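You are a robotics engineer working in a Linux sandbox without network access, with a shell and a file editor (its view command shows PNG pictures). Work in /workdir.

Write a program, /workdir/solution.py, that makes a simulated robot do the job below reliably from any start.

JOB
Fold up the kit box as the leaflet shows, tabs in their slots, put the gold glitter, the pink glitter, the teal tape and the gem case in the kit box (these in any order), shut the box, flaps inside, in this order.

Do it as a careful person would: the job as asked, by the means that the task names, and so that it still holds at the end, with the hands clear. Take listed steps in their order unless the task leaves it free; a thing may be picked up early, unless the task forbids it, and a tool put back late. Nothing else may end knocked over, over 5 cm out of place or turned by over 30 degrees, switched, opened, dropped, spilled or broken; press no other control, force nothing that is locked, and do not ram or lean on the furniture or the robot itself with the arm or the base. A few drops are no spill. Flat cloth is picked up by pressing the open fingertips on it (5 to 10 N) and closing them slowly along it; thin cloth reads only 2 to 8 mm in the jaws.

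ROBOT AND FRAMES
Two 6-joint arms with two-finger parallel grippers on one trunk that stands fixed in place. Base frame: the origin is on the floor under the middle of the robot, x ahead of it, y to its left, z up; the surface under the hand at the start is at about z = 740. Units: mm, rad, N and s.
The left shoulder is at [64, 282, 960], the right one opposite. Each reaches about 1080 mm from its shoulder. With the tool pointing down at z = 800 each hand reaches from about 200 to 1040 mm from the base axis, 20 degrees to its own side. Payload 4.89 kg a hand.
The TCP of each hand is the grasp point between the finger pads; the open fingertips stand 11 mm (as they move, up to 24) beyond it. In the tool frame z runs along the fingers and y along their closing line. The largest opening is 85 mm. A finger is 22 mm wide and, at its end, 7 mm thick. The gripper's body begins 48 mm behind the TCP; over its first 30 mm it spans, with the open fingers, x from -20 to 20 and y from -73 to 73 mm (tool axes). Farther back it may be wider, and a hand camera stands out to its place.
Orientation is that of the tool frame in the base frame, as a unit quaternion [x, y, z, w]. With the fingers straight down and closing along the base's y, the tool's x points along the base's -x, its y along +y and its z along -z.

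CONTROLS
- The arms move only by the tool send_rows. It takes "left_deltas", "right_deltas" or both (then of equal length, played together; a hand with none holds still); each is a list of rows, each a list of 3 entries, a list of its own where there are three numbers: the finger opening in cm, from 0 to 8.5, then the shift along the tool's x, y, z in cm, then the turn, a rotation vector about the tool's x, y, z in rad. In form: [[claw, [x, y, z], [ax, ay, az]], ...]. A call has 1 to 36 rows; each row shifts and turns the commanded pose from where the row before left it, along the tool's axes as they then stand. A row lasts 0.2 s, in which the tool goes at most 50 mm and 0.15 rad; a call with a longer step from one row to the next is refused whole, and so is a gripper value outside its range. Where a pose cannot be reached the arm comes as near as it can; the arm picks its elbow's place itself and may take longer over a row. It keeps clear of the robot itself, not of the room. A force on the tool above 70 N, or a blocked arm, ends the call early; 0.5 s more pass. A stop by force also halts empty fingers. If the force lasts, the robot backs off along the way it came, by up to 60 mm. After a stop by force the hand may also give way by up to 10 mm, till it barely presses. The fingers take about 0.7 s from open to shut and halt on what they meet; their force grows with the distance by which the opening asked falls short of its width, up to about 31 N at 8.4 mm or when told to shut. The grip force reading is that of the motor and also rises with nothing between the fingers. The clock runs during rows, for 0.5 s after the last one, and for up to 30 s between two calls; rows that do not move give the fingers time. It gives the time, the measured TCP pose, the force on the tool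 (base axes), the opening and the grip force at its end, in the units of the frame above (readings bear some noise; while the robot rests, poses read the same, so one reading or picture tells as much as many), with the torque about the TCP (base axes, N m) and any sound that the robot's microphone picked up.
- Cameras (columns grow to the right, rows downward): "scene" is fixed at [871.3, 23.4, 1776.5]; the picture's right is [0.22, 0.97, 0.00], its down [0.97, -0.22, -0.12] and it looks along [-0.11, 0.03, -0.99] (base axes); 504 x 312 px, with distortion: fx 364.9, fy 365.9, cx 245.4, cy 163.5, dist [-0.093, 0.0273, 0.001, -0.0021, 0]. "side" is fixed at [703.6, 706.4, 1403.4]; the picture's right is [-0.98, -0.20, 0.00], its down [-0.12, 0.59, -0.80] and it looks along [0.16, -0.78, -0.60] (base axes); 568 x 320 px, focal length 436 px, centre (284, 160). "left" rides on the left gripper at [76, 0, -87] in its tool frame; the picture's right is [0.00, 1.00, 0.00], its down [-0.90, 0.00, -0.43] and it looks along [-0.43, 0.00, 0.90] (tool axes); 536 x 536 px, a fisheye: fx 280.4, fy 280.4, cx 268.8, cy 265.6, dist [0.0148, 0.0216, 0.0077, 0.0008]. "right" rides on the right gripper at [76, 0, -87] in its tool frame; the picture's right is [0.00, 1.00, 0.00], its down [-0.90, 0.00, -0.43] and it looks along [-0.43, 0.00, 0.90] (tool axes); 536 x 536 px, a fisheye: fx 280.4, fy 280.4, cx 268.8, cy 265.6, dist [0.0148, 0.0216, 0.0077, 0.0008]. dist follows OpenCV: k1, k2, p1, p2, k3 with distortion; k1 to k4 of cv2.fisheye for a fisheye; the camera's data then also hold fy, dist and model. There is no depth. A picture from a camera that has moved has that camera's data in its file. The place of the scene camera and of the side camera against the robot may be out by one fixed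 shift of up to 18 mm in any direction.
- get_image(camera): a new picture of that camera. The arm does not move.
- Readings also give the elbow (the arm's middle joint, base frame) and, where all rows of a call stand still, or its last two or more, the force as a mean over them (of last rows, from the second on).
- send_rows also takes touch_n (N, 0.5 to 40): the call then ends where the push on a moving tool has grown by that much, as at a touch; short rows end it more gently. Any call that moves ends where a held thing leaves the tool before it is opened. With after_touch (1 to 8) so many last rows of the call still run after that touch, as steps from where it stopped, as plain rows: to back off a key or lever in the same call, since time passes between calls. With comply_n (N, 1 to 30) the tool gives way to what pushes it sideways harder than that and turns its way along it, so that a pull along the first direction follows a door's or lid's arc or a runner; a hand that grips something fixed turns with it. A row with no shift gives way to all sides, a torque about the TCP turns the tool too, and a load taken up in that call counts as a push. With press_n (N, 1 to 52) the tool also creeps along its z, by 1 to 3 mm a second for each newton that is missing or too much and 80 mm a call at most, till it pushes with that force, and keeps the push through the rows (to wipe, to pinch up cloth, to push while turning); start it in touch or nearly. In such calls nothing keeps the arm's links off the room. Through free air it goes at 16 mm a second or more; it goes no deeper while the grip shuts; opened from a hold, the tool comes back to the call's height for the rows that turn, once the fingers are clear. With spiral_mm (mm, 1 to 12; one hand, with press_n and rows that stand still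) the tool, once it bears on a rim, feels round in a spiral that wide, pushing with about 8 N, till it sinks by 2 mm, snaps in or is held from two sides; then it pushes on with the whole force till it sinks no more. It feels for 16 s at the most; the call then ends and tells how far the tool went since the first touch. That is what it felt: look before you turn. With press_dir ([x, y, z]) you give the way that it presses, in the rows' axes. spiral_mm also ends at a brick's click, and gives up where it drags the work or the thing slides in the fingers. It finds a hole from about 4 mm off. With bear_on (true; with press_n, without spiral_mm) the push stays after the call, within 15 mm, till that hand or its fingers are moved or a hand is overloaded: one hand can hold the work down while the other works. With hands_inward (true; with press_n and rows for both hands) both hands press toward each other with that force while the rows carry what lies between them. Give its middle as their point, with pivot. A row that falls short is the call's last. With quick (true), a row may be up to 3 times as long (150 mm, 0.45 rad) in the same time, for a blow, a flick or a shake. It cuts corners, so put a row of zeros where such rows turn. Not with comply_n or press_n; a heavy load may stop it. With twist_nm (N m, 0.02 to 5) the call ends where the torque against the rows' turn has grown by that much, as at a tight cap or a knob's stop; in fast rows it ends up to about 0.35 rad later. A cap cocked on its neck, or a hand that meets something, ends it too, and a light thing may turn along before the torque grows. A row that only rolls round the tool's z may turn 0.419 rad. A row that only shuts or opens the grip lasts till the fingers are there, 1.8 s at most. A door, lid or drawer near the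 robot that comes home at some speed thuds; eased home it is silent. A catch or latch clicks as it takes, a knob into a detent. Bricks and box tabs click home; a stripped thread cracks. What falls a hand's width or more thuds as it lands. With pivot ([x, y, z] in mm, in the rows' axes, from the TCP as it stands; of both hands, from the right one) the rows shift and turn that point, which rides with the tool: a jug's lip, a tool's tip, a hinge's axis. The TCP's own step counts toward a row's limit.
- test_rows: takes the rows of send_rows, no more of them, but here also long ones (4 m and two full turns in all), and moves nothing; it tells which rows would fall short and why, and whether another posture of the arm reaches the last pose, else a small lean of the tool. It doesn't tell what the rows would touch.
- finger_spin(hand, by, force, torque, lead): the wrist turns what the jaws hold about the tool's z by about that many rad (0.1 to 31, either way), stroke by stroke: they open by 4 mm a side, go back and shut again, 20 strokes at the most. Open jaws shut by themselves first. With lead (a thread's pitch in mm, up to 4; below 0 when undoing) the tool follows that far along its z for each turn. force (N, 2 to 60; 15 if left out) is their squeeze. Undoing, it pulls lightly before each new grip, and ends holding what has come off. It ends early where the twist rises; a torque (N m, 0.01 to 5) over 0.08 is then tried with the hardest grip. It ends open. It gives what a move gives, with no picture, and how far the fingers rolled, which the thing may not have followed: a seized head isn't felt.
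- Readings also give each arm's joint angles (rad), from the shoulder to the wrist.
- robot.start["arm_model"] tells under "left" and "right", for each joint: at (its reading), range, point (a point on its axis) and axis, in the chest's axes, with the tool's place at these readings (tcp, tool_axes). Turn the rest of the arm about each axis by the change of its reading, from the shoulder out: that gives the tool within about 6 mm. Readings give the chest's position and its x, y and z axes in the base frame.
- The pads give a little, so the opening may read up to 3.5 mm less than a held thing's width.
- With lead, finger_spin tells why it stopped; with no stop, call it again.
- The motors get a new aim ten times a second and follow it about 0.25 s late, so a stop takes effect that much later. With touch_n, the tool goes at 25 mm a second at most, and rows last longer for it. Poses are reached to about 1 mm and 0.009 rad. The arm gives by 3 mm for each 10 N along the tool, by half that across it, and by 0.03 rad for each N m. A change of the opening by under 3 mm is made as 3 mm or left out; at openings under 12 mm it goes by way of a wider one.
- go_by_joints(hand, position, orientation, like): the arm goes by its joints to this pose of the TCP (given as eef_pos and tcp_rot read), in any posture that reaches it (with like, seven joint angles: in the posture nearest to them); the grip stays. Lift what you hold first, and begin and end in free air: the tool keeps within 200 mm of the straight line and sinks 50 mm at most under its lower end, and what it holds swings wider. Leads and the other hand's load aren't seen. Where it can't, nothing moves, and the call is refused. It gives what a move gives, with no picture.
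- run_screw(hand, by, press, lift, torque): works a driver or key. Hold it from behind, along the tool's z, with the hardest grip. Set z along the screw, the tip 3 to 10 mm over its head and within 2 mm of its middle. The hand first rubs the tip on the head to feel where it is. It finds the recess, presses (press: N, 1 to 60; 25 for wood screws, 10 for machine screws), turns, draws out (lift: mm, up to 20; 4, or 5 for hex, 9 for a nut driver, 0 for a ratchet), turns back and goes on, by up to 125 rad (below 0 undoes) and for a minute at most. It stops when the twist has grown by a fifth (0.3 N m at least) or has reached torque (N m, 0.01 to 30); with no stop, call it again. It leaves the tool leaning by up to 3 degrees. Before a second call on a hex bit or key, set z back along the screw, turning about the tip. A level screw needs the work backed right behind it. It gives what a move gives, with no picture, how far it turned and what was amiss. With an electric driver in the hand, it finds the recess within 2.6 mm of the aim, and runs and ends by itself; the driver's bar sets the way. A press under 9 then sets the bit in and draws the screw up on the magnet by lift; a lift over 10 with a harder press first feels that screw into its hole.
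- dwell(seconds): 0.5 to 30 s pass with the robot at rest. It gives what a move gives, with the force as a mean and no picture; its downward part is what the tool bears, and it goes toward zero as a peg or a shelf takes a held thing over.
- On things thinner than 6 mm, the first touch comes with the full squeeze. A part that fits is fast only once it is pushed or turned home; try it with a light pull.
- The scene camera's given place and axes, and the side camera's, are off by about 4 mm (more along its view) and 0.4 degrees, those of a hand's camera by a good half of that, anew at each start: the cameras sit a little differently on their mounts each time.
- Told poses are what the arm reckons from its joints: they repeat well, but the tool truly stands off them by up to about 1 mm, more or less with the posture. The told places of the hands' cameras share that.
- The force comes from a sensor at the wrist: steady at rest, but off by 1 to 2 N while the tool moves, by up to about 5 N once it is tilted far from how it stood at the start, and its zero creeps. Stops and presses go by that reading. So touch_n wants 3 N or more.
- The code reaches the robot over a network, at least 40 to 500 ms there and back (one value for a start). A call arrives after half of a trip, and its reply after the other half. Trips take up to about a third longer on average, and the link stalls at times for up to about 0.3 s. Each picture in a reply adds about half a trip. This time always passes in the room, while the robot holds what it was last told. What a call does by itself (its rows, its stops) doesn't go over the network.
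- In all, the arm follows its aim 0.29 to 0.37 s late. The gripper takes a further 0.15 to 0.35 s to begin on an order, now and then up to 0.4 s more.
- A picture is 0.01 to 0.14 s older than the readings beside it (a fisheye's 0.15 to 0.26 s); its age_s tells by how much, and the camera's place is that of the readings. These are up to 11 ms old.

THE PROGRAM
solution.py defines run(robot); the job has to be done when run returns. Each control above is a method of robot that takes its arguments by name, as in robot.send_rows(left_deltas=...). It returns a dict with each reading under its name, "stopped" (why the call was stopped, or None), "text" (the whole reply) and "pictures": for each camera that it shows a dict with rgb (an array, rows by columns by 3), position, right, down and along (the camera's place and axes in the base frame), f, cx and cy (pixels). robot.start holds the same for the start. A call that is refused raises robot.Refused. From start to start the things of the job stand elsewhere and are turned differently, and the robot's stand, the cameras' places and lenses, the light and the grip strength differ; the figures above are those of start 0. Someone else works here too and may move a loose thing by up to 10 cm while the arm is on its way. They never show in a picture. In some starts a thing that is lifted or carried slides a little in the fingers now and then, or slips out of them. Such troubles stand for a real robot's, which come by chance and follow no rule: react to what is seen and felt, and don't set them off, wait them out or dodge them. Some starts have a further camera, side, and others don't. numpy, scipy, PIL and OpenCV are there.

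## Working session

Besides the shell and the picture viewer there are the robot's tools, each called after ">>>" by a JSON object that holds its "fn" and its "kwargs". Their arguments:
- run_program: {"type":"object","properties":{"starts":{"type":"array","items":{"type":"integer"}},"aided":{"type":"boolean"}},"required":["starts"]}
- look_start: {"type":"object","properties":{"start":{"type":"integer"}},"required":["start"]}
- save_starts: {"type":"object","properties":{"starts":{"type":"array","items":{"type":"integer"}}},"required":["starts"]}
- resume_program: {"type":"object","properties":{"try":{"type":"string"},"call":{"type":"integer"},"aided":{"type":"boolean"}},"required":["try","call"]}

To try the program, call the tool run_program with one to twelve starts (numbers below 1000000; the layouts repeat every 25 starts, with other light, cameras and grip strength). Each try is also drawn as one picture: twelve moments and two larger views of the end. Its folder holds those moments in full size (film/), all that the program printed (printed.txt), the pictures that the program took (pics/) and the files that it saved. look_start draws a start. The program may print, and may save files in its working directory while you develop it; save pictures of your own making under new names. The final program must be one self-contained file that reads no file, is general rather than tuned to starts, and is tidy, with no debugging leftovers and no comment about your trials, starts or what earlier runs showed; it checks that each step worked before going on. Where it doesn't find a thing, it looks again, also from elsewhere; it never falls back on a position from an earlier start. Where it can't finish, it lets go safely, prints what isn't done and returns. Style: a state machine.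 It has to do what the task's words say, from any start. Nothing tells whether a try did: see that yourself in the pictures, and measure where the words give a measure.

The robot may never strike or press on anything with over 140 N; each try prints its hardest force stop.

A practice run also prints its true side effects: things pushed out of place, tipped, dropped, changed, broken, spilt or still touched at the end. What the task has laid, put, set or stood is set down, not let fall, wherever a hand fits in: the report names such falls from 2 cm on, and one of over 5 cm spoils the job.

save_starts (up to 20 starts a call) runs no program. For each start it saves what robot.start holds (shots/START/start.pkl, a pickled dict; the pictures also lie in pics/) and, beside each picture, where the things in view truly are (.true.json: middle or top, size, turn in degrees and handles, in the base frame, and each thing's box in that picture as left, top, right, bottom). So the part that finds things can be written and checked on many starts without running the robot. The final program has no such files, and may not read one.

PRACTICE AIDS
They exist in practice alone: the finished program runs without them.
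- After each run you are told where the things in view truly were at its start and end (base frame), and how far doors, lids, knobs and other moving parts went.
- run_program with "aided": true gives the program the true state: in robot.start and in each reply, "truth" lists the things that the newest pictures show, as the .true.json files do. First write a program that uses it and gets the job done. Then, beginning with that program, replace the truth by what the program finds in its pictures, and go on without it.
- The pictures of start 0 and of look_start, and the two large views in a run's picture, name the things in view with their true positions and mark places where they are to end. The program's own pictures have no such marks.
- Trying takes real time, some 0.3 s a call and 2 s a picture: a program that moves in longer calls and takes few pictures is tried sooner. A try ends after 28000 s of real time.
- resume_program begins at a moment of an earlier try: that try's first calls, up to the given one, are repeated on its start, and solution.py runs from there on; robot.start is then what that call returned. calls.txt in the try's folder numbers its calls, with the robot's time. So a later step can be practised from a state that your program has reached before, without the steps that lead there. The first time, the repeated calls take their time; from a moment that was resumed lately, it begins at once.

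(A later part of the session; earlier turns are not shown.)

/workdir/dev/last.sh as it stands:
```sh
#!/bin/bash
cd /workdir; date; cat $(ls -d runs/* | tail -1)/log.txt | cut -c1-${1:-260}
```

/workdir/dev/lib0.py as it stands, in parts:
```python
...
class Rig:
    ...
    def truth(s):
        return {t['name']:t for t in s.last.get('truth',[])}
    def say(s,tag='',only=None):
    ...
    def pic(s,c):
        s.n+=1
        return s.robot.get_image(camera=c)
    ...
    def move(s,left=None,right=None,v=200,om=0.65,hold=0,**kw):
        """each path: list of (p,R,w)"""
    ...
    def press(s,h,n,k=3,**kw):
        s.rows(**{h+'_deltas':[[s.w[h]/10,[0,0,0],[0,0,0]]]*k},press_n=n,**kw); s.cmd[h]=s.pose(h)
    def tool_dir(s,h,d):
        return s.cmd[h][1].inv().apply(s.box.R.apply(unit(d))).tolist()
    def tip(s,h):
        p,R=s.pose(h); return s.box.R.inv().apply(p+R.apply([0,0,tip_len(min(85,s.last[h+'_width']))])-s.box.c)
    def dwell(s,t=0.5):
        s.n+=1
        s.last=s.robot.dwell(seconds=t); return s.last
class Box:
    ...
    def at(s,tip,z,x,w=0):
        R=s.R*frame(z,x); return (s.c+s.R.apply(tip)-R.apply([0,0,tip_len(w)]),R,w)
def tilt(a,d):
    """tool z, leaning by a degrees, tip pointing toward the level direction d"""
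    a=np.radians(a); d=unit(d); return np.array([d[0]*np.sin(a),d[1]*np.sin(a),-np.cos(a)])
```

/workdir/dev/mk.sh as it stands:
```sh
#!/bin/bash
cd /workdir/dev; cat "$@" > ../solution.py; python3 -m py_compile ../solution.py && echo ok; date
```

>>> {"fn": "run_program", "kwargs": {"starts": [0], "aided": true}}

```text
start 0: the program ran to its end; ended at 20 s after 15 calls; force stops 0; side effects: kb box is still touched; picture: runs/009_start0/film.png
truly, at the start (base frame, mm): kit box middle [772.0, -138.0, 741.0], turned -3.0 degrees; gold glitter middle [981.0, 127.0, 758.0], turned -88.0 degrees; kit box inside top [772.0, -136.0, 743.0], turned -3.0 degrees; pink glitter middle [986.0, -23.0, 758.0], turned -88.0 degrees; teal tape middle [983.0, 52.0, 757.0], turned -88.0 degrees; gem case middle [988.0, -103.0, 757.0], turned -88.0 degrees; kit box left front ear middle [656.0, -225.0, 741.0], turned to -0.0 degrees (shut 90.0, open 0.0); kit box inner wall middle [764.0, -286.0, 741.0], turned to -0.0 degrees (shut 90.0, open 0.0); kit box wall top middle [766.0, -258.0, 741.0], turned to -0.0 degrees (shut 90.0, open 0.0); kit box front wall middle [767.0, -230.0, 741.0], turned to -0.0 degrees (shut 90.0, open 0.0); kit box left side middle [660.0, -132.0, 741.0], turned to -0.0 degrees (shut 90.0, open 0.0); kit box right front ear middle [879.0, -236.0, 741.0], turned to -0.0 degrees (shut 90.0, open 0.0); kit box left back ear middle [665.0, -41.0, 741.0], turned to 0.0 degrees (shut 90.0, open 0.0); kit box back wall middle [777.0, -46.0, 741.0], turned to -0.0 degrees (shut 90.0, open 0.0); kit box lid flap middle [785.0, 122.0, 741.0], turned to 0.0 degrees (shut 90.0, open 0.0); kit box right side middle [883.0, -144.0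, 741.0], turned to -0.0 degrees (shut 90.0, open 0.0)
truly, at the end (base frame, mm): kit box middle [775.0, -138.0, 741.0], turned -2.0 degrees; gold glitter middle [981.0, 127.0, 758.0], turned -88.0 degrees; kit box inside top [775.0, -136.0, 743.0], turned -2.0 degrees; pink glitter middle [986.0, -23.0, 758.0], turned -88.0 degrees; teal tape middle [983.0, 52.0, 757.0], turned -88.0 degrees; gem case middle [988.0, -103.0, 757.0], turned -88.0 degrees; kit box back wall middle [779.0, -46.0, 741.0], turned to 0.2 degrees (shut 90.0, open 0.0); kit box left side middle [664.0, -133.0, 741.0], turned to 0.1 degrees (shut 90.0, open 0.0); kit box left front ear middle [660.0, -226.0, 742.0], turned to -0.0 degrees (shut 90.0, open 0.0); kit box left back ear middle [668.0, -42.0, 741.0], turned to 0.1 degrees (shut 90.0, open 0.0); kit box front wall middle [771.0, -230.0, 742.0], turned to 0.0 degrees (shut 90.0, open 0.0); kit box lid middle [783.0, 40.0, 742.0], turned to -0.1 degrees (shut 90.0, open 0.0); kit box right side middle [887.0, -143.0, 742.0], turned to 0.1 degrees (shut 90.0, open 0.0); kit box right back ear middle [890.0, -51.0, 742.0], turned to 0.1 degrees (shut 90.0, open 0.0); kit box wall top middle [770.0, -258.0, 742.0], turned to -0.0 degrees (shut 90.0, open 0.0); kit box left lid wing middle [682.0, 47.0, 742.0], turned to -0.0 degrees (shut 90.0, open 0.0)
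truly, parts that move: kit box left front ear turns from 90 (shut) to 0 (open) degrees: -0 at the start, -0 to -0 on the way, -0 at the end; kit box inner wall turns from 90 (shut) to 0 (open) degrees: -0 at the start, -0 to -0 on the way, -0 at the end; kit box wall top turns from 90 (shut) to 0 (open) degrees: -0 at the start, -0 to -0 on the way, -0 at the end; kit box front wall turns from 90 (shut) to 0 (open) degrees: -0 at the start, -0 to -0 on the way, 0 at the end; kit box left side turns from 90 (shut) to 0 (open) degrees: -0 at the start, -0 to 7.1 on the way, 0.1 at the end; kit box right front ear turns from 90 (shut) to 0 (open) degrees: -0 at the start, -0 to -0 on the way, -0 at the end; kit box left back ear turns from 90 (shut) to 0 (open) degrees: 0 at the start, 0 to 0.1 on the way, 0.1 at the end; kit box back wall turns from 90 (shut) to 0 (open) degrees: -0 at the start, -0 to 0.2 on the way, 0.2 at the end
```

```bash
/workdir/dev/last.sh
```

```text
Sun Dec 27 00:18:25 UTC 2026
[1] above L(-19.7,30.0,11.9) F(-0.1,-0.9,1.3) w0 R(-159.9,-20.1,8.2) F(0.6,0.1,-0.1) w0 | 772,-138,741 y-3 t0   
[2] hold L(-19.6,30.0,7.6) F(-6.4,1.6,26.0) w0 R(-160.5,-20.2,8.8) F(0.4,0.3,-0.5) w0 | 772,-138,741 y-3 t0   
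[3] table L(-19.6,29.9,7.5) F(-8.5,1.9,33.9) w0 R(-160.4,-20.1,0.3) F(0.0,0.0,0.7) w0 | 772,-138,741 y-3 t0  STOP 
[4] edge L(-19.5,29.9,7.5) F(-8.2,1.7,33.4) w0 R(-148.4,-20.4,0.2) F(0.2,0.4,1.3) w0 | 772,-138,741 y-3 t0   
[5] pre L(-18.8,29.6,7.6) F(-5.1,0.3,34.5) w0 R(-146.1,-20.1,0.1) F(-6.3,0.9,3.0) w0 | 773,-138,741 y-3 t0   
[6] pre L(-17.7,29.9,7.7) F(-1.9,-0.9,33.3) w0 R(-144.8,-20.7,0.3) F(-11.1,-1.6,3.4) w0 | 774,-138,741 y-3 t0   
[7] arc5 L(-17.3,29.9,7.6) F(-0.8,-0.8,33.0) w0 R(-144.0,-20.7,2.3) F(-10.1,-1.4,-0.6) w0 | 775,-138,741 y-3 t0 LS=2  
[8] arc10 L(-17.2,30.0,7.4) F(-0.6,-1.3,32.6) w0 R(-143.5,-20.9,6.4) F(-8.1,-1.8,-1.8) w0 | 775,-138,741 y-2 t0 LS=7  
[9] arc20 L(-16.8,30.0,7.4) F(-0.4,-1.3,33.8) w0 R(-137.4,-19.8,15.1) F(0.2,-0.3,-0.2) w0 | 775,-138,741 y-2 t0   
[10] arc30 L(-16.8,30.0,7.4) F(-1.0,-2.3,34.8) w0 R(-135.1,-20.7,21.4) F(0.2,-0.2,-0.7) w0 | 775,-138,741 y-2 t0   
[11] arc45 L(-16.8,30.0,7.4) F(-1.0,-2.2,34.9) w0 R(-130.0,-20.7,28.4) F(0.2,-0.2,-0.2) w0 | 775,-138,741 y-2 t0   
[12] arc60 L(-16.8,30.0,7.4) F(-0.8,-2.2,35.2) w0 R(-122.9,-20.7,33.6) F(0.3,0.0,-0.5) w0 | 775,-138,741 y-2 t0   
[13] arc75 L(-16.8,30.0,7.4) F(-1.0,-1.8,35.3) w0 R(-111.7,-20.0,37.9) F(0.5,0.2,-0.7) w0 | 775,-138,741 y-2 t0   
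[14] arc90 L(-16.8,30.0,7.4) F(-1.1,-2.3,34.7) w0 R(-98.9,-20.4,39.5) F(0.6,0.7,-0.6) w0 | 775,-138,741 y-2 t0   
```

```bash
cd /workdir/dev && cat > e2.py <<'E'
def run(robot):
    g=Rig(robot); b=g.box=Box([772,-138],-3)
    D=[0,0,-1]; X=[-1,0,0]; Y=[0,1,0]
    zl=tilt(30,[0,-1,0]); zr=tilt(1,[0,1,0]); y=-10
    g.move(left=[b.at([-30,10,100],zl,Y),b.at([-30,10,12],zl,Y)],right=[b.at([-160,y,100],zr,X),b.at([-160,y,8],zr,X)],hold=2); g.say('above')
    g.press('left',45,bear_on=True,press_dir=g.tool_dir('left',D)); g.say('hold')
    g.move(right=[b.at([-160,y,-4],zr,X)],v=8,touch_n=3); g.say('table')
    z0=g.tip('right')[2]+0.0
    x0=-148
    def arc(th,pre,drop=0):
        t=np.radians(th)
        return b.at([x0+50*(1-np.cos(t))+pre,y,z0+50*np.sin(t)-drop],zr,X)
    g.move(right=[b.at([-160,y,z0],zr,X),b.at([x0,y,z0],zr,X)],v=20); g.say('edge')
    for pre in(4,8,11):
        g.move(right=[arc(0,pre)],v=10,hold=1); g.say('pre')
    for th,pre,drop in[(3,11,0),(6,11,0),(9,11,0),(12,11,0),(15,11,0),(18,11,0),(22,11,0),(26,10,1),(30,9,2),(37,8,4),(45,6,6),(60,4,9),(75,2,10),(90,2,10)]:
        g.move(right=[arc(th,pre,drop)],v=15,hold=0); g.say(f'arc{th}')
        if th>6 and g.truth()['kit box left side']['now']<1: return
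    g.pic('side')
    for dx in(0,10,20,30,35):
        zz=np.sqrt(42**2-min(dx,36)**2)
        g.move(right=[b.at([-97+dx,y,zz],zr,X)],v=40,hold=2); g.say(f'over{dx}')
        g.move(right=[b.at([-97+dx-5,y,zz+5],zr,X),b.at([-140,y,36],zr,X)],v=60,hold=2); g.say(f'  back')
    g.dwell(10); g.say('  wait')
    g.pic('side')
E
./mk.sh lib0.py e2.py
```

```text
ok
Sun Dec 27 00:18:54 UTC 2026
```

>>> {"fn": "run_program", "kwargs": {"starts": [0], "aided": true}}

```text
start 0: the program ran to its end; ended at 64 s after 34 calls; force stops 0; side effects: kb box is still touched; kb box left side is still touched; picture: runs/010_start0/film.png
truly, at the start (base frame, mm): kit box middle [772.0, -138.0, 741.0], turned -3.0 degrees; gold glitter middle [981.0, 127.0, 758.0], turned -88.0 degrees; kit box inside top [772.0, -136.0, 743.0], turned -3.0 degrees; pink glitter middle [986.0, -23.0, 758.0], turned -88.0 degrees; teal tape middle [983.0, 52.0, 757.0], turned -88.0 degrees; gem case middle [988.0, -103.0, 757.0], turned -88.0 degrees; kit box left front ear middle [656.0, -225.0, 741.0], turned to -0.0 degrees (shut 90.0, open 0.0); kit box inner wall middle [764.0, -286.0, 741.0], turned to -0.0 degrees (shut 90.0, open 0.0); kit box wall top middle [766.0, -258.0, 741.0], turned to -0.0 degrees (shut 90.0, open 0.0); kit box front wall middle [767.0, -230.0, 741.0], turned to -0.0 degrees (shut 90.0, open 0.0); kit box left side middle [660.0, -132.0, 741.0], turned to -0.0 degrees (shut 90.0, open 0.0); kit box right front ear middle [879.0, -236.0, 741.0], turned to -0.0 degrees (shut 90.0, open 0.0); kit box left back ear middle [665.0, -41.0, 741.0], turned to 0.0 degrees (shut 90.0, open 0.0); kit box back wall middle [777.0, -46.0,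 741.0], turned to -0.0 degrees (shut 90.0, open 0.0); kit box lid flap middle [785.0, 122.0, 741.0], turned to 0.0 degrees (shut 90.0, open 0.0); kit box right side middle [883.0, -144.0, 741.0], turned to -0.0 degrees (shut 90.0, open 0.0)
truly, at the end (base frame, mm): kit box middle [782.0, -133.0, 741.0], turned 2.0 degrees; gold glitter middle [981.0, 127.0, 758.0], turned -88.0 degrees; kit box inside top [782.0, -132.0, 743.0], turned 2.0 degrees; pink glitter middle [986.0, -23.0, 758.0], turned -88.0 degrees; teal tape middle [983.0, 52.0, 757.0], turned -88.0 degrees; gem case middle [988.0, -103.0, 757.0], turned -88.0 degrees; kit box left side middle [711.0, -136.0, 761.0], turned to 127.5 degrees (shut 90.0, open 0.0); kit box back wall middle [778.0, -42.0, 741.0], turned to 0.3 degrees (shut 90.0, open 0.0); kit box left back ear middle [707.0, -45.0, 761.0], turned to 0.1 degrees (shut 90.0, open 0.0); kit box front wall middle [785.0, -225.0, 742.0], turned to 0.0 degrees (shut 90.0, open 0.0); kit box left front ear middle [714.0, -228.0, 761.0], turned to -0.0 degrees (shut 90.0, open 0.0); kit box right side middle [893.0, -129.0, 742.0], turned to 0.1 degrees (shut 90.0, open 0.0); kit box wall top middle [786.0, -253.0, 742.0], turned to -0.0 degrees (shut 90.0, open 0.0); kit box right back ear middle [890.0, -38.0, 742.0], turned to 0.2 degrees (shut 90.0, open 0.0); kit box lid middle [775.0, 45.0, 742.0], turned to -0.1 degrees (shut 90.0, open 0.0); kit box inner wall middle [787.0, -281.0, 742.0], turned to -0.0 degrees (shut 90.0, open 0.0)
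truly, parts that move: kit box left front ear turns from 90 (shut) to 0 (open) degrees: -0 at the start, -0 to -0 on the way, -0 at the end; kit box inner wall turns from 90 (shut) to 0 (open) degrees: -0 at the start, -0 to -0 on the way, -0 at the end; kit box wall top turns from 90 (shut) to 0 (open) degrees: -0 at the start, -0 to -0 on the way, -0 at the end; kit box front wall turns from 90 (shut) to 0 (open) degrees: -0 at the start, -0 to -0 on the way, 0 at the end; kit box left side turns from 90 (shut) to 0 (open) degrees: -0 at the start, -0 to 127.6 on the way, 127.5 at the end; kit box right front ear turns from 90 (shut) to 0 (open) degrees: -0 at the start, -0 to -0 on the way, -0 at the end; kit box left back ear turns from 90 (shut) to 0 (open) degrees: 0 at the start, 0 to 0.1 on the way, 0.1 at the end; kit box back wall turns from 90 (shut) to 0 (open) degrees: -0 at the start, -0 to 0.3 on the way, 0.3 at the end
```

```bash
/workdir/dev/last.sh
```

```text
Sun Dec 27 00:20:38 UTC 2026
[1] above L(-29.7,10.2,11.8) F(-0.4,-0.7,1.0) w0 R(-160.0,-9.5,8.2) F(0.5,0.2,0.0) w0 | 772,-138,741 y-3 t0   
[2] hold L(-29.6,10.2,7.6) F(-7.2,1.0,26.2) w0 R(-160.9,-9.5,8.2) F(0.6,0.1,-0.4) w0 | 772,-138,741 y-3 t0   
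[3] table L(-29.5,10.1,7.5) F(-12.0,2.5,43.6) w0 R(-161.4,-9.6,-0.1) F(0.3,0.0,0.9) w0 | 772,-138,741 y-3 t0  STOP 
[4] edge L(-29.3,10.2,7.5) F(-11.4,2.4,43.1) w0 R(-147.4,-9.8,-0.1) F(-1.5,0.2,3.1) w0 | 772,-138,741 y-3 t0   
[5] pre L(-28.4,9.9,7.5) F(-8.5,1.4,44.0) w0 R(-146.0,-9.9,-0.2) F(-10.8,-1.6,5.6) w0 | 773,-138,741 y-3 t0   
[6] pre L(-27.0,9.9,7.5) F(-3.5,-0.4,42.8) w0 R(-144.3,-10.1,0.1) F(-16.5,-1.4,7.0) w0 | 775,-138,741 y-3 t0   
[7] pre L(-25.5,10.3,7.5) F(1.1,0.6,42.9) w0 R(-142.9,-10.1,-0.0) F(-20.7,-3.4,8.9) w0 | 776,-138,741 y-3 t0   
[8] arc3 L(-25.4,10.3,7.5) F(0.8,0.4,43.5) w0 R(-142.8,-10.2,0.1) F(-15.6,-0.7,1.2) w0 | 776,-138,741 y-3 t0   
[9] arc6 L(-24.9,10.2,7.5) F(1.3,0.4,43.3) w0 R(-142.1,-10.4,1.3) F(-17.6,-0.6,0.2) w0 | 777,-138,741 y-3 t0 LS=2  
[10] arc9 L(-24.9,10.0,7.4) F(2.0,0.7,42.9) w0 R(-141.7,-10.2,4.2) F(-16.4,-3.1,-0.3) w0 | 777,-138,741 y-3 t0 LS=5  
[11] arc12 L(-24.8,10.0,7.3) F(2.6,0.2,42.9) w0 R(-141.1,-10.2,7.1) F(-16.2,-3.5,-0.2) w0 | 777,-138,741 y-3 t0 LS=8  
[12] arc15 L(-24.7,10.0,7.3) F(2.9,-0.0,42.6) w0 R(-140.4,-10.4,10.2) F(-16.2,-0.7,0.0) w0 | 777,-138,741 y-3 t0 LS=12  
[13] arc18 L(-24.6,10.0,7.3) F(3.4,0.2,42.6) w0 R(-139.9,-10.2,12.6) F(-15.7,-0.9,-0.3) w0 | 777,-138,741 y-3 t0 LS=15  
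[14] arc22 L(-24.4,10.0,7.4) F(2.6,0.0,43.9) w0 R(-138.8,-10.2,15.7) F(-17.4,-2.8,1.6) w0 | 778,-138,741 y-3 t0 LS=19  
[15] arc26 L(-24.2,10.0,7.4) F(2.8,-0.4,43.8) w0 R(-137.9,-10.3,18.9) F(-16.5,-1.1,1.9) w0 | 778,-138,741 y-3 t0 LS=22  
[16] arc30 L(-24.1,10.0,7.4) F(2.8,-0.4,44.2) w0 R(-136.8,-10.5,20.9) F(-14.7,-1.3,2.4) w0 | 778,-138,741 y-3 t0 LS=25  
[17] arc37 L(-24.1,10.0,7.4) F(3.2,-0.3,44.0) w0 R(-135.1,-10.4,24.7) F(-16.1,-1.1,4.5) w0 | 778,-138,741 y-3 t0 LS=30  
[18] arc45 L(-24.0,10.0,7.4) F(3.5,-0.3,43.9) w0 R(-131.8,-10.3,29.4) F(-16.7,-2.1,7.3) w0 | 778,-138,741 y-3 t0 LS=36  
[19] arc60 L(-23.8,10.0,7.4) F(4.6,-0.9,42.6) w0 R(-123.7,-10.2,38.1) F(-20.0,-3.7,17.8) w0 | 778,-138,741 y-3 t0 LS=50  
[20] arc75 L(-23.7,10.1,7.4) F(3.0,-0.4,44.5) w0 R(-108.9,-10.3,36.6) F(-2.8,0.1,0.5) w0 | 778,-138,741 y-3 t0 LS=71  
[21] arc90 L(-23.7,10.1,7.4) F(2.8,-0.4,44.5) w0 R(-95.3,-10.2,38.2) F(-2.4,0.7,0.1) w0 | 778,-138,741 y-3 t0 LS=87  
[23] over0 L(-23.7,10.1,7.4) F(2.7,-0.3,44.6) w0 R(-95.7,-10.2,40.1) F(-1.7,0.1,-0.9) w0 | 778,-138,741 y-3 t0 LS=86  
[24]   back L(-23.7,10.1,7.4) F(2.9,0.2,44.8) w0 R(-138.7,-10.6,34.4) F(0.8,-0.1,-0.1) w0 | 778,-138,741 y-3 t0 LS=45  
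[25] over10 L(-23.8,10.0,7.4) F(3.9,-0.4,43.8) w0 R(-82.4,-9.3,49.7) F(0.9,0.7,20.9) w0 | 778,-138,741 y-3 t0 LS=101  
[26]   back L(-23.8,10.1,7.4) F(2.7,-0.5,44.9) w0 R(-138.9,-10.5,34.4) F(0.7,0.1,-0.2) w0 | 778,-138,741 y-3 t0 LS=48  
[27] over20 L(-23.7,10.0,7.4) F(4.5,-1.9,44.6) w0 R(-78.1,-10.2,34.6) F(-7.9,1.1,0.1) w0 | 778,-138,741 y-3 t0 LS=113  
[28]   back L(-23.8,10.1,7.4) F(2.5,-0.9,45.3) w0 R(-138.1,-10.2,34.3) F(0.7,-0.1,-0.1) w0 | 778,-138,741 y-3 t0 LS=57  
[29] over30 L(-21.7,11.4,7.7) F(15.9,-1.0,42.6) w0 R(-74.7,-10.1,27.0) F(-28.5,-0.8,7.3) w0 | 781,-136,741 y-1 t0 LS=119  
[30]   back L(-22.0,11.4,7.8) F(12.3,-0.2,44.5) w0 R(-137.7,-9.6,33.7) F(0.3,0.2,0.4) w0 | 781,-136,741 y-1 t0 LS=119  
[31] over35 L(-19.5,13.2,7.5) F(20.3,3.3,43.2) w0 R(-70.2,-9.4,22.0) F(-29.6,-1.8,8.7) w0 | 784,-133,741 y2 t0 LS=128  
[32]   back L(-20.5,12.8,7.6) F(14.4,3.8,45.8) w0 R(-137.7,-10.2,33.5) F(0.2,0.3,0.0) w0 | 783,-133,741 y2 t0 LS=128  
[33]   wait L(-22.0,12.4,7.3) F(11.0,1.9,46.6) w0 R(-137.9,-10.2,33.4) F(0.1,0.4,0.1) w0 | 782,-133,741 y2 t0 LS=128  
```

```bash
cd /workdir/dev && cat > e3.py <<'E'
def run(robot):
    g=Rig(robot); b=g.box=Box([772,-138],-3)
    D=[0,0,-1]; X=[-1,0,0]; Y=[0,1,0]
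    zl=tilt(30,[0,-1,0]); zr=D; y=-10
    g.move(left=[b.at([25,10,100],zl,Y),b.at([25,10,11],zl,Y)],right=[b.at([-156,y,100],zr,X),b.at([-156,y,6],zr,X)],hold=2); g.say('above')
    g.press('left',40,k=6,bear_on=True,press_dir=g.tool_dir('left',D)); g.say('hold')
    g.move(right=[b.at([-156,y,-4],zr,X)],v=8,touch_n=3); g.say('table')
    z0=g.tip('right')[2]+0.2
    x0=-148
    def arc(th,pre,drop=0):
        t=np.radians(th)
        return b.at([x0+50*(1-np.cos(t))+pre,y,z0+50*np.sin(t)-drop],zr,X)
    g.move(right=[b.at([-156,y,z0],zr,X),b.at([x0,y,z0],zr,X),arc(0,10)],v=20); g.say('edge')
    g.move(right=[arc(*a) for a in [(6,10,0),(12,10,0),(20,10,0),(28,9,1),(36,6,3)]],v=20); g.say('lifted')
    def on(th,r=38):
        t=np.radians(th); c=np.array(g.truth()['kit box']['centre']); dx=b.R.inv().apply(c-b.c)[0]
        return b.at([-86.5+dx-r*np.cos(t)-1.5*np.sin(t)-11,y,1.5+r*np.sin(t)-1.5*np.cos(t)],zr,X)
    g.move(right=[arc(40,-2,12)],v=30); g.say('under')
    def sweep(a0,a1): return [on(a) for a in np.linspace(a0,a1,int(abs(a1-a0)/10)+2)]
    def out(th): return on(th)
    cur=45
    for th,T in[(90,0),(90,10),(90,30),(120,0),(150,0),(150,10),(170,0),(176,0),(176,20)]:
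        g.move(right=sweep(cur,th),v=60,hold=2); g.say(f'to {th}')
        if T: g.dwell(T); g.say(f'  held {T}')
        cur=max(35,th-100)
        g.move(right=sweep(th,cur),v=60,hold=2); g.say('  back')
    g.dwell(20); g.say('  wait')
    g.dwell(30); g.say('  wait')
    g.pic('side')
E
./mk.sh lib0.py e3.py
```

```text
ok
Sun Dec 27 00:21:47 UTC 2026
```

>>> {"fn": "run_program", "kwargs": {"starts": [0], "aided": true}}

```text
start 0: the program ran to its end; ended at 195 s after 31 calls; force stops 0; side effects: kb box is still touched; picture: runs/011_start0/film.png
truly, at the start (base frame, mm): kit box middle [772.0, -138.0, 741.0], turned -3.0 degrees; gold glitter middle [981.0, 127.0, 758.0], turned -88.0 degrees; kit box inside top [772.0, -136.0, 743.0], turned -3.0 degrees; pink glitter middle [986.0, -23.0, 758.0], turned -88.0 degrees; teal tape middle [983.0, 52.0, 757.0], turned -88.0 degrees; gem case middle [988.0, -103.0, 757.0], turned -88.0 degrees; kit box left front ear middle [656.0, -225.0, 741.0], turned to -0.0 degrees (shut 90.0, open 0.0); kit box inner wall middle [764.0, -286.0, 741.0], turned to -0.0 degrees (shut 90.0, open 0.0); kit box wall top middle [766.0, -258.0, 741.0], turned to -0.0 degrees (shut 90.0, open 0.0); kit box front wall middle [767.0, -230.0, 741.0], turned to -0.0 degrees (shut 90.0, open 0.0); kit box left side middle [660.0, -132.0, 741.0], turned to -0.0 degrees (shut 90.0, open 0.0); kit box right front ear middle [879.0, -236.0, 741.0], turned to -0.0 degrees (shut 90.0, open 0.0); kit box left back ear middle [665.0, -41.0, 741.0], turned to 0.0 degrees (shut 90.0, open 0.0); kit box back wall middle [777.0, -46.0, 741.0], turned to -0.0 degrees (shut 90.0, open 0.0); kit box lid flap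 middle [785.0, 122.0, 741.0], turned to 0.0 degrees (shut 90.0, open 0.0); kit box right side middle [883.0, -144.0, 741.0], turned to -0.0 degrees (shut 90.0, open 0.0)
truly, at the end (base frame, mm): kit box middle [776.0, -138.0, 741.0], turned -3.0 degrees; gold glitter middle [981.0, 127.0, 758.0], turned -88.0 degrees; kit box inside top [777.0, -137.0, 743.0], turned -3.0 degrees; pink glitter middle [986.0, -23.0, 758.0], turned -88.0 degrees; teal tape middle [983.0, 52.0, 757.0], turned -88.0 degrees; gem case middle [988.0, -103.0, 757.0], turned -88.0 degrees; kit box left side middle [665.0, -133.0, 746.0], turned to 9.9 degrees (shut 90.0, open 0.0); kit box back wall middle [781.0, -47.0, 741.0], turned to 0.2 degrees (shut 90.0, open 0.0); kit box right side middle [888.0, -144.0, 742.0], turned to 0.2 degrees (shut 90.0, open 0.0); kit box left front ear middle [661.0, -225.0, 746.0], turned to -0.0 degrees (shut 90.0, open 0.0); kit box left back ear middle [670.0, -42.0, 746.0], turned to 0.1 degrees (shut 90.0, open 0.0); kit box right back ear middle [892.0, -53.0, 742.0], turned to 0.3 degrees (shut 90.0, open 0.0); kit box front wall middle [772.0, -230.0, 742.0], turned to -0.0 degrees (shut 90.0, open 0.0); kit box right front ear middle [883.0, -236.0, 742.0], turned to -0.0 degrees (shut 90.0, open 0.0); kit box wall top middle [771.0, -258.0, 742.0], turned to -0.0 degrees (shut 90.0, open 0.0); kit box lid middle [785.0, 40.0, 742.0], turned to -0.1 degrees (shut 90.0, open 0.0)
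truly, parts that move: kit box left front ear turns from 90 (shut) to 0 (open) degrees: -0 at the start, -0 to -0 on the way, -0 at the end; kit box inner wall turns from 90 (shut) to 0 (open) degrees: -0 at the start, -0 to -0 on the way, -0 at the end; kit box wall top turns from 90 (shut) to 0 (open) degrees: -0 at the start, -0 to -0 on the way, -0 at the end; kit box front wall turns from 90 (shut) to 0 (open) degrees: -0 at the start, -0 to -0 on the way, -0 at the end; kit box left side turns from 90 (shut) to 0 (open) degrees: -0 at the start, -0 to 30 on the way, 9.9 at the end; kit box right front ear turns from 90 (shut) to 0 (open) degrees: -0 at the start, -0 to -0 on the way, -0 at the end; kit box left back ear turns from 90 (shut) to 0 (open) degrees: 0 at the start, 0 to 0.1 on the way, 0.1 at the end; kit box back wall turns from 90 (shut) to 0 (open) degrees: -0 at the start, -0 to 0.2 on the way, 0.2 at the end
```

```bash
/workdir/dev/last.sh
```

```text
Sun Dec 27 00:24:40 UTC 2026
[1] above L(25.1,9.7,10.9) F(-0.2,-0.9,1.0) w0 R(-156.2,-9.9,6.0) F(0.4,0.1,0.3) w0 | 772,-138,741 y-3 t0   
[2] hold L(25.2,9.4,7.5) F(-11.9,3.2,40.3) w0 R(-156.8,-9.9,6.5) F(0.6,0.3,0.3) w0 | 772,-138,741 y-3 t0   
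[3] table L(25.4,9.4,7.5) F(-11.1,3.3,40.7) w0 R(-157.0,-9.9,-0.1) F(-0.0,0.2,1.3) w0 | 772,-138,741 y-3 t0  STOP 
[4] edge L(28.3,9.4,7.7) F(-1.1,-0.1,37.2) w0 R(-143.4,-10.3,-0.0) F(-17.4,-2.6,5.9) w0 | 775,-138,741 y-3 t0   
[5] lifted L(29.3,9.3,7.3) F(1.2,-1.0,39.0) w0 R(-136.4,-10.6,25.1) F(-10.6,-1.9,1.4) w0 | 776,-138,741 y-3 t0 LS=30  
[6] under L(29.2,9.4,7.3) F(0.4,-0.7,39.7) w0 R(-137.5,-10.5,20.3) F(-0.2,0.4,0.5) w0 | 776,-138,741 y-3 t0 LS=10  
[7] to 90 L(29.2,9.4,7.3) F(0.3,-0.8,39.6) w0 R(-94.1,-10.4,38.6) F(0.0,-0.3,0.1) w0 | 776,-138,741 y-3 t0 LS=10  
[8]   back L(29.2,9.4,7.3) F(0.4,-0.8,39.6) w0 R(-123.8,-9.9,21.7) F(0.6,0.2,0.1) w0 | 776,-138,741 y-3 t0 LS=10  
[9] to 90 L(29.2,9.4,7.3) F(0.4,-1.2,39.7) w0 R(-93.9,-10.2,38.6) F(-0.2,0.2,0.0) w0 | 776,-138,741 y-3 t0 LS=10  
[10]   held 10 L(29.2,9.4,7.3) F(0.5,-1.3,39.6) w0 R(-93.9,-10.1,38.7) F(0.1,0.0,0.2) w0 | 776,-138,741 y-3 t0 LS=10  
[11]   back L(29.2,9.4,7.3) F(0.4,-1.4,39.5) w0 R(-124.2,-10.3,21.5) F(0.3,0.0,0.0) w0 | 776,-138,741 y-3 t0 LS=10  
[12] to 90 L(29.2,9.4,7.3) F(0.3,-1.0,39.6) w0 R(-93.8,-10.1,38.2) F(0.3,0.1,0.1) w0 | 776,-138,741 y-3 t0 LS=10  
[13]   held 30 L(29.3,9.4,7.3) F(0.3,-0.9,39.6) w0 R(-93.8,-10.1,38.3) F(0.2,0.4,0.0) w0 | 776,-138,741 y-3 t0 LS=10  
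[14]   back L(29.3,9.4,7.3) F(0.7,-1.3,39.3) w0 R(-124.2,-9.9,21.8) F(0.6,0.6,0.0) w0 | 776,-138,741 y-3 t0 LS=10  
[15] to 120 L(29.3,9.4,7.3) F(0.6,-0.8,39.5) w0 R(-74.6,-10.5,34.4) F(0.2,0.4,-0.1) w0 | 776,-138,741 y-3 t0 LS=10  
[16]   back L(29.3,9.4,7.3) F(0.5,-1.2,39.3) w0 R(-124.6,-10.0,21.4) F(0.3,0.6,-0.4) w0 | 776,-138,741 y-3 t0 LS=10  
[17] to 150 L(29.3,9.4,7.3) F(0.6,-1.0,39.5) w0 R(-60.3,-10.1,20.3) F(0.4,0.4,0.4) w0 | 776,-138,741 y-3 t0 LS=10  
[18]   back L(29.3,9.4,7.3) F(0.5,-1.3,39.4) w0 R(-118.3,-10.1,28.8) F(0.8,0.3,0.0) w0 | 776,-138,741 y-3 t0 LS=10  
[19] to 150 L(29.3,9.4,7.3) F(0.5,-1.0,39.4) w0 R(-59.7,-10.7,20.6) F(0.2,0.2,0.0) w0 | 776,-138,741 y-3 t0 LS=10  
[20]   held 10 L(29.3,9.4,7.3) F(0.5,-1.2,39.4) w0 R(-59.8,-10.6,20.7) F(0.3,0.4,-0.1) w0 | 776,-138,741 y-3 t0 LS=10  
[21]   back L(29.3,9.4,7.3) F(0.8,-1.4,39.7) w0 R(-118.1,-9.9,29.0) F(0.7,0.1,0.2) w0 | 776,-138,741 y-3 t0 LS=10  
[22] to 170 L(29.3,9.4,7.3) F(0.5,-1.0,39.5) w0 R(-54.8,-10.3,8.0) F(0.2,0.3,0.2) w0 | 776,-138,741 y-3 t0 LS=10  
[23]   back L(29.3,9.4,7.3) F(0.5,-1.3,39.8) w0 R(-106.8,-9.9,35.5) F(0.8,-0.2,-0.4) w0 | 776,-138,741 y-3 t0 LS=10  
[24] to 176 L(29.3,9.4,7.3) F(0.3,-1.2,39.6) w0 R(-54.0,-10.2,4.1) F(0.6,0.1,0.0) w0 | 776,-138,741 y-3 t0 LS=10  
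[25]   back L(29.3,9.4,7.3) F(0.5,-1.3,39.4) w0 R(-102.7,-9.6,36.7) F(0.9,0.3,-0.1) w0 | 776,-138,741 y-3 t0 LS=10  
[26] to 176 L(29.3,9.4,7.3) F(0.3,-1.4,39.4) w0 R(-54.7,-10.4,4.4) F(0.6,-0.2,0.3) w0 | 776,-138,741 y-3 t0 LS=10  
[27]   held 20 L(29.3,9.4,7.3) F(-0.0,-1.2,39.4) w0 R(-54.7,-10.3,4.5) F(0.6,0.0,0.3) w0 | 776,-138,741 y-3 t0 LS=10  
[28]   back L(29.3,9.4,7.3) F(0.6,-1.2,39.3) w0 R(-102.3,-9.5,36.6) F(0.3,0.2,0.2) w0 | 776,-138,741 y-3 t0 LS=10  
[29]   wait L(29.3,9.4,7.3) F(0.4,-1.3,39.1) w0 R(-102.2,-9.6,36.5) F(-0.0,0.4,0.4) w0 | 776,-138,741 y-3 t0 LS=10  
[30]   wait L(29.3,9.3,7.3) F(0.7,-1.5,39.4) w0 R(-102.2,-9.6,36.5) F(0.3,0.3,0.2) w0 | 776,-138,741 y-3 t0 LS=10  
```

```bash
cd /workdir/dev && cat > e3.py <<'E'
def run(robot):
    g=Rig(robot); b=g.box=Box([776,-138],-3)
    D=[0,0,-1]; X=[-1,0,0]; Y=[0,1,0]
    zr=D; y=-10
    g.say('start')
    def arc(th,pre,drop=0):
        t=np.radians(th)
        return b.at([-86.5-50*np.cos(t)-1.5*np.sin(t)-11+pre,y,50*np.sin(t)-drop],zr,X)
    g.move(right=[b.at([-155,y,20],zr,X),b.at([-155,y,1],zr,X),arc(10,5,7.5)],v=30); g.say('edge')
    for a in [(20,5,8),(30,4,9),(45,2,10),(60,0,10)]:
        g.move(right=[arc(*a)],v=30); g.say('lifted')
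    if g.truth()['kit box left side']['now']<45: return
    def on(th,r=38):
        t=np.radians(th)
        return b.at([-86.5-r*np.cos(t)-1.5*np.sin(t)-11,y,1.5+r*np.sin(t)-1.5*np.cos(t)],zr,X)
    def onx(th):
        if th>=90: return on(th)
        t=np.radians(th); return arc(th,0,50*np.sin(t)-38*np.sin(t)-1.5)
    def sweep(a0,a1): return [onx(a) for a in np.linspace(a0,a1,int(abs(a1-a0)/10)+2)]
    cur=60
    for th,T in[(90,0),(90,10),(120,0),(150,0),(150,10),(170,0),(176,0),(176,20)]:
        g.move(right=sweep(cur,th),v=60,hold=2); g.say(f'to {th}')
        if T: g.dwell(T); g.say(f'  held {T}')
        cur=max(30,th-110)
        g.move(right=sweep(th,cur),v=60,hold=2); g.say('  back')
    g.dwell(20); g.say('  wait')
    g.pic('side')
E
./mk.sh lib0.py e3.py
```

```text
ok
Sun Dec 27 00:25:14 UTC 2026
```

>>> {"fn": "resume_program", "kwargs": {"try": "011_start0", "call": 6, "aided": true}}

```text
start 0: the program ran to its end; ended at 138 s after 26 calls; force stops 0; side effects: kb box is still touched; picture: runs/012_start0/film.png
truly, at the start (base frame, mm): kit box middle [772.0, -138.0, 741.0], turned -3.0 degrees; gold glitter middle [981.0, 127.0, 758.0], turned -88.0 degrees; kit box inside top [772.0, -136.0, 743.0], turned -3.0 degrees; pink glitter middle [986.0, -23.0, 758.0], turned -88.0 degrees; teal tape middle [983.0, 52.0, 757.0], turned -88.0 degrees; gem case middle [988.0, -103.0, 757.0], turned -88.0 degrees; kit box left front ear middle [656.0, -225.0, 741.0], turned to -0.0 degrees (shut 90.0, open 0.0); kit box inner wall middle [764.0, -286.0, 741.0], turned to -0.0 degrees (shut 90.0, open 0.0); kit box wall top middle [766.0, -258.0, 741.0], turned to -0.0 degrees (shut 90.0, open 0.0); kit box front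 wall middle [767.0, -230.0, 741.0], turned to -0.0 degrees (shut 90.0, open 0.0); kit box left side middle [660.0, -132.0, 741.0], turned to -0.0 degrees (shut 90.0, open 0.0); kit box right front ear middle [879.0, -236.0, 741.0], turned to -0.0 degrees (shut 90.0, open 0.0); kit box left back ear middle [665.0, -41.0, 741.0], turned to 0.0 degrees (shut 90.0, open 0.0); kit box back wall middle [777.0, -46.0, 741.0], turned to -0.0 degrees (shut 90.0, open 0.0); kit box lid flap middle [785.0, 122.0, 741.0], turned to 0.0 degrees (shut 90.0, open 0.0); kit box right side middle [883.0, -144.0, 741.0], turned to -0.0 degrees (shut 90.0, open 0.0)
truly, at the end (base frame, mm): kit box middle [777.0, -139.0, 741.0], turned -3.0 degrees; gold glitter middle [981.0, 127.0, 758.0], turned -88.0 degrees; kit box inside top [777.0, -137.0, 743.0], turned -3.0 degrees; pink glitter middle [986.0, -23.0, 758.0], turned -88.0 degrees; teal tape middle [983.0, 52.0, 757.0], turned -88.0 degrees; gem case middle [988.0, -103.0, 757.0], turned -88.0 degrees; kit box left side middle [694.0, -135.0, 766.0], turned to 96.5 degrees (shut 90.0, open 0.0); kit box back wall middle [782.0, -47.0, 741.0], turned to 0.2 degrees (shut 90.0, open 0.0); kit box left front ear middle [669.0, -217.0, 769.0], turned to -45.2 degrees (shut 90.0, open 0.0); kit box right side middle [889.0, -144.0, 742.0], turned to 0.2 degrees (shut 90.0, open 0.0); kit box left back ear middle [678.0, -51.0, 768.0], turned to -45.2 degrees (shut 90.0, open 0.0); kit box right back ear middle [893.0, -53.0, 742.0], turned to 0.2 degrees (shut 90.0, open 0.0); kit box front wall middle [773.0, -230.0, 742.0], turned to -0.0 degrees (shut 90.0, open 0.0); kit box right front ear middle [884.0, -236.0, 742.0],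 turned to -0.0 degrees (shut 90.0, open 0.0); kit box wall top middle [772.0, -259.0, 742.0], turned to -0.0 degrees (shut 90.0, open 0.0); kit box lid middle [785.0, 40.0, 742.0], turned to -0.2 degrees (shut 90.0, open 0.0)
truly, parts that move: kit box left front ear turns from 90 (shut) to 0 (open) degrees: -0 at the start, -78.9 to -0 on the way, -45.2 at the end; kit box inner wall turns from 90 (shut) to 0 (open) degrees: -0 at the start, -0 to -0 on the way, -0 at the end; kit box wall top turns from 90 (shut) to 0 (open) degrees: -0 at the start, -0 to -0 on the way, -0 at the end; kit box front wall turns from 90 (shut) to 0 (open) degrees: -0 at the start, -0 to -0 on the way, -0 at the end; kit box left side turns from 90 (shut) to 0 (open) degrees: -0 at the start, -0 to 161.3 on the way, 96.5 at the end; kit box right front ear turns from 90 (shut) to 0 (open) degrees: -0 at the start, -0 to -0 on the way, -0 at the end; kit box left back ear turns from 90 (shut) to 0 (open) degrees: 0 at the start, -78.9 to 0.1 on the way, -45.2 at the end; kit box back wall turns from 90 (shut) to 0 (open) degrees: -0 at the start, -0 to 0.2 on the way, 0.2 at the end
```

```bash
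/workdir/dev/last.sh
```

```text
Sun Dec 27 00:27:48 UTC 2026
[0] start L(25.5,9.2,7.5) F(0.4,-0.7,39.7) w0 R(-141.5,-10.6,20.2) F(-0.2,0.4,0.5) w0 | 776,-138,741 y-3 t0 LS=10  
[1] edge L(25.5,9.2,7.5) F(0.9,-1.2,39.2) w0 R(-145.8,-9.9,-0.1) F(-9.0,-1.2,0.8) w0 | 776,-138,741 y-3 t0 LS=10  
[2] lifted L(25.6,9.2,7.5) F(1.0,-1.3,39.1) w0 R(-144.2,-9.8,7.8) F(-8.9,-0.8,0.8) w0 | 776,-138,741 y-3 t0 LS=19  
[3] lifted L(25.6,9.2,7.5) F(1.1,-1.2,39.3) w0 R(-141.3,-9.7,15.2) F(-8.4,-0.6,1.1) w0 | 777,-138,741 y-3 t0 LS=28  
[4] lifted L(25.6,9.2,7.5) F(1.1,-1.0,39.1) w0 R(-135.1,-9.9,24.7) F(-7.9,-0.0,2.0) w0 | 777,-138,741 y-3 t0 LS=41  
[5] lifted L(25.6,9.2,7.5) F(1.1,-1.2,39.1) w0 R(-126.5,-9.7,33.0) F(-5.7,0.1,2.9) w0 | 777,-138,741 y-3 t0 LS=55  
[6] to 90 L(25.6,9.2,7.5) F(0.9,-1.2,39.1) w0 R(-100.3,-9.4,39.0) F(-2.3,0.4,0.7) w0 | 777,-138,741 y-3 t0 LS=87  
[7]   back L(25.7,9.2,7.5) F(0.4,-1.0,39.5) w0 R(-141.5,-10.0,19.9) F(0.7,0.2,-0.1) w0 | 777,-138,741 y-3 t0 LS=44  
[8] to 90 L(25.7,9.2,7.5) F(0.7,-1.2,39.4) w0 R(-99.6,-9.6,38.6) F(-2.0,1.6,0.4) w0 | 777,-138,741 y-3 t0 LS=88  
[9]   held 10 L(25.7,9.2,7.5) F(0.7,-1.3,39.4) w0 R(-99.5,-9.8,38.6) F(-1.8,0.9,-0.2) w0 | 777,-138,741 y-3 t0 LS=88  
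[10]   back L(25.7,9.2,7.5) F(1.3,-0.9,39.6) w0 R(-140.8,-9.8,19.2) F(0.6,0.4,0.1) w0 | 777,-138,741 y-3 t0 LS=51  
[11] to 120 L(25.7,9.2,7.5) F(1.2,-0.9,39.3) w0 R(-80.4,-9.6,34.8) F(-2.8,1.5,0.9) w0 | 777,-138,741 y-3 t0 LS=118  
[12]   back L(25.7,9.2,7.5) F(0.8,-0.9,39.0) w0 R(-141.4,-9.8,20.0) F(0.3,0.0,-0.2) w0 | 777,-138,741 y-3 t0 LS=61  
[13] to 150 L(25.7,9.2,7.5) F(1.9,-1.3,38.6) w0 R(-67.2,-9.7,24.5) F(-9.9,-0.1,7.5) w0 | 777,-138,741 y-3 t0 LBE=-18 LFE=-18 LS=143  
[14]   back L(25.7,9.2,7.5) F(1.3,-0.9,39.0) w0 R(-136.0,-9.5,25.3) F(0.4,0.2,-0.1) w0 | 777,-138,741 y-3 t0 LBE=-6 LFE=-6 LS=74  
[15] to 150 L(25.7,9.3,7.5) F(2.0,-1.8,38.6) w0 R(-66.5,-10.1,24.0) F(-8.5,-0.9,7.9) w0 | 777,-138,741 y-3 t0 LBE=-21 LFE=-21 LS=144  
[16]   held 10 L(25.9,9.3,7.5) F(2.1,-1.5,38.7) w0 R(-66.1,-10.1,23.3) F(-6.3,-0.4,6.5) w0 | 777,-138,741 y-3 t0 LBE=-26 LFE=-26 LS=146  
[17]   back L(25.9,9.2,7.5) F(1.7,-1.2,39.1) w0 R(-136.8,-9.6,25.0) F(0.3,0.2,0.3) w0 | 777,-138,741 y-3 t0 LBE=-12 LFE=-12 LS=87  
[18] to 170 L(25.9,9.2,7.5) F(3.7,-0.7,39.5) w0 R(-61.4,-10.1,14.8) F(-8.9,-1.1,13.9) w0 | 777,-138,741 y-3 t0 LBE=-74 LFE=-74 LS=160  
[19]   back L(25.9,9.3,7.5) F(2.7,0.0,40.4) w0 R(-123.6,-9.4,33.6) F(0.8,0.0,0.4) w0 | 777,-138,741 y-3 t0 LBE=-36 LFE=-36 LS=90  
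[20] to 176 L(25.9,9.2,7.5) F(4.5,-0.6,38.9) w0 R(-60.9,-10.1,14.1) F(-11.8,-0.5,21.7) w0 | 777,-138,741 y-3 t0 LBE=-79 LFE=-79 LS=161  
[21]   back L(25.9,9.3,7.5) F(2.8,-0.5,40.6) w0 R(-118.9,-9.3,35.6) F(0.5,0.6,0.5) w0 | 777,-138,741 y-3 t0 LBE=-40 LFE=-40 LS=93  
[22] to 176 L(25.9,9.2,7.5) F(4.4,-1.1,39.1) w0 R(-61.1,-10.1,13.9) F(-12.0,-0.9,21.4) w0 | 777,-138,741 y-3 t0 LBE=-79 LFE=-79 LS=161  
[23]   held 20 L(26.1,9.3,7.5) F(4.9,-1.0,39.1) w0 R(-60.7,-10.2,13.9) F(-11.0,-0.8,21.9) w0 | 777,-138,741 y-3 t0 LBE=-79 LFE=-79 LS=161  
[24]   back L(26.1,9.3,7.5) F(2.9,-0.6,40.2) w0 R(-119.0,-9.8,35.1) F(0.5,0.1,0.3) w0 | 777,-138,741 y-3 t0 LBE=-45 LFE=-45 LS=96  
[25]   wait L(26.0,9.2,7.5) F(2.5,-0.7,40.6) w0 R(-119.0,-9.8,35.0) F(0.6,0.1,0.3) w0 | 777,-139,741 y-3 t0 LBE=-45 LFE=-45 LS=96  
```

```bash
cd /workdir/dev && cat > cam.py <<'E'
import numpy as np, cv2, json
from PIL import Image
def load(path):
    c=json.load(open(path[:-4]+'.json')); c={k:(np.array(v) if isinstance(v,list) else v) for k,v in c.items()}
    c['rgb']=np.array(Image.open(path).convert('RGB')); return c
def project(c,P):
    d=np.asarray(P,float)-c['position']; x,y,z=d@c['right'],d@c['down'],d@c['along']
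    if c.get('model')=='fisheye':
        r=np.hypot(x,y)+1e-9; t=np.arctan2(r,z); k=c['dist']; t2=t*t
        s=t*(1+t2*(k[0]+t2*(k[1]+t2*(k[2]+t2*k[3]))))/r; u,v=x*s,y*s
    else:
        z=np.maximum(z,1e-3); u,v=x/z,y/z
        if 'dist' in c:
            k1,k2,p1,p2,k3=c['dist']; r2=u*u+v*v; g=1+r2*(k1+r2*(k2+r2*k3))
            u,v=u*g+2*p1*u*v+p2*(r2+2*u*u),v*g+p1*(r2+2*v*v)+2*p2*u*v
    return np.stack([c['cx']+c['f']*u,c['cy']+c.get('fy',c['f'])*v],-1)
def rect(c,cen,yaw,xr,yr,z,s):
    a=np.radians(yaw); X,Y=np.meshgrid(np.arange(xr[0],xr[1],1/s),np.arange(yr[0],yr[1],1/s),indexing='ij')
    P=np.stack([cen[0]+X*np.cos(a)-Y*np.sin(a),cen[1]+X*np.sin(a)+Y*np.cos(a),np.full(X.shape,z)],-1)
    uv=project(c,P).astype(np.float32); return cv2.remap(c['rgb'],uv[...,0],uv[...,1],cv2.INTER_CUBIC)
E
python3 - <<'E'
import sys; sys.path.insert(0,'/workdir/dev')
from cam import *
d='/workdir/runs/003_start0/pics/'
out=[]
for n,yr in[('010_right',(-190,70)),('007_left',(50,310))]:
    c=load(d+n+'.png'); s=3.5
    im=rect(c,(772,-138),-2.9,(-150,150),yr,743,s)
    im=np.clip((im.astype(float)-110)*1.75,0,255).astype(np.uint8).copy()
    for x in range(-140,150,20):
        r=int((x+150)*s); cv2.line(im,(0,r),(12,r),(255,0,0)); cv2.putText(im,str(x),(14,r+4),0,0.4,(255,0,0))
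        for y in range(-180,320,20): cv2.circle(im,(int((y-yr[0])*s),r),1,(255,0,0),-1)
    for y in range(-180,320,20):
        q=int((y-yr[0])*s); cv2.putText(im,str(y),(q-12,22),0,0.4,(255,0,0))
    out.append(im)
Image.fromarray(np.hstack(out)).save('/workdir/v/a.png')
E
```

```text
(no output)
```

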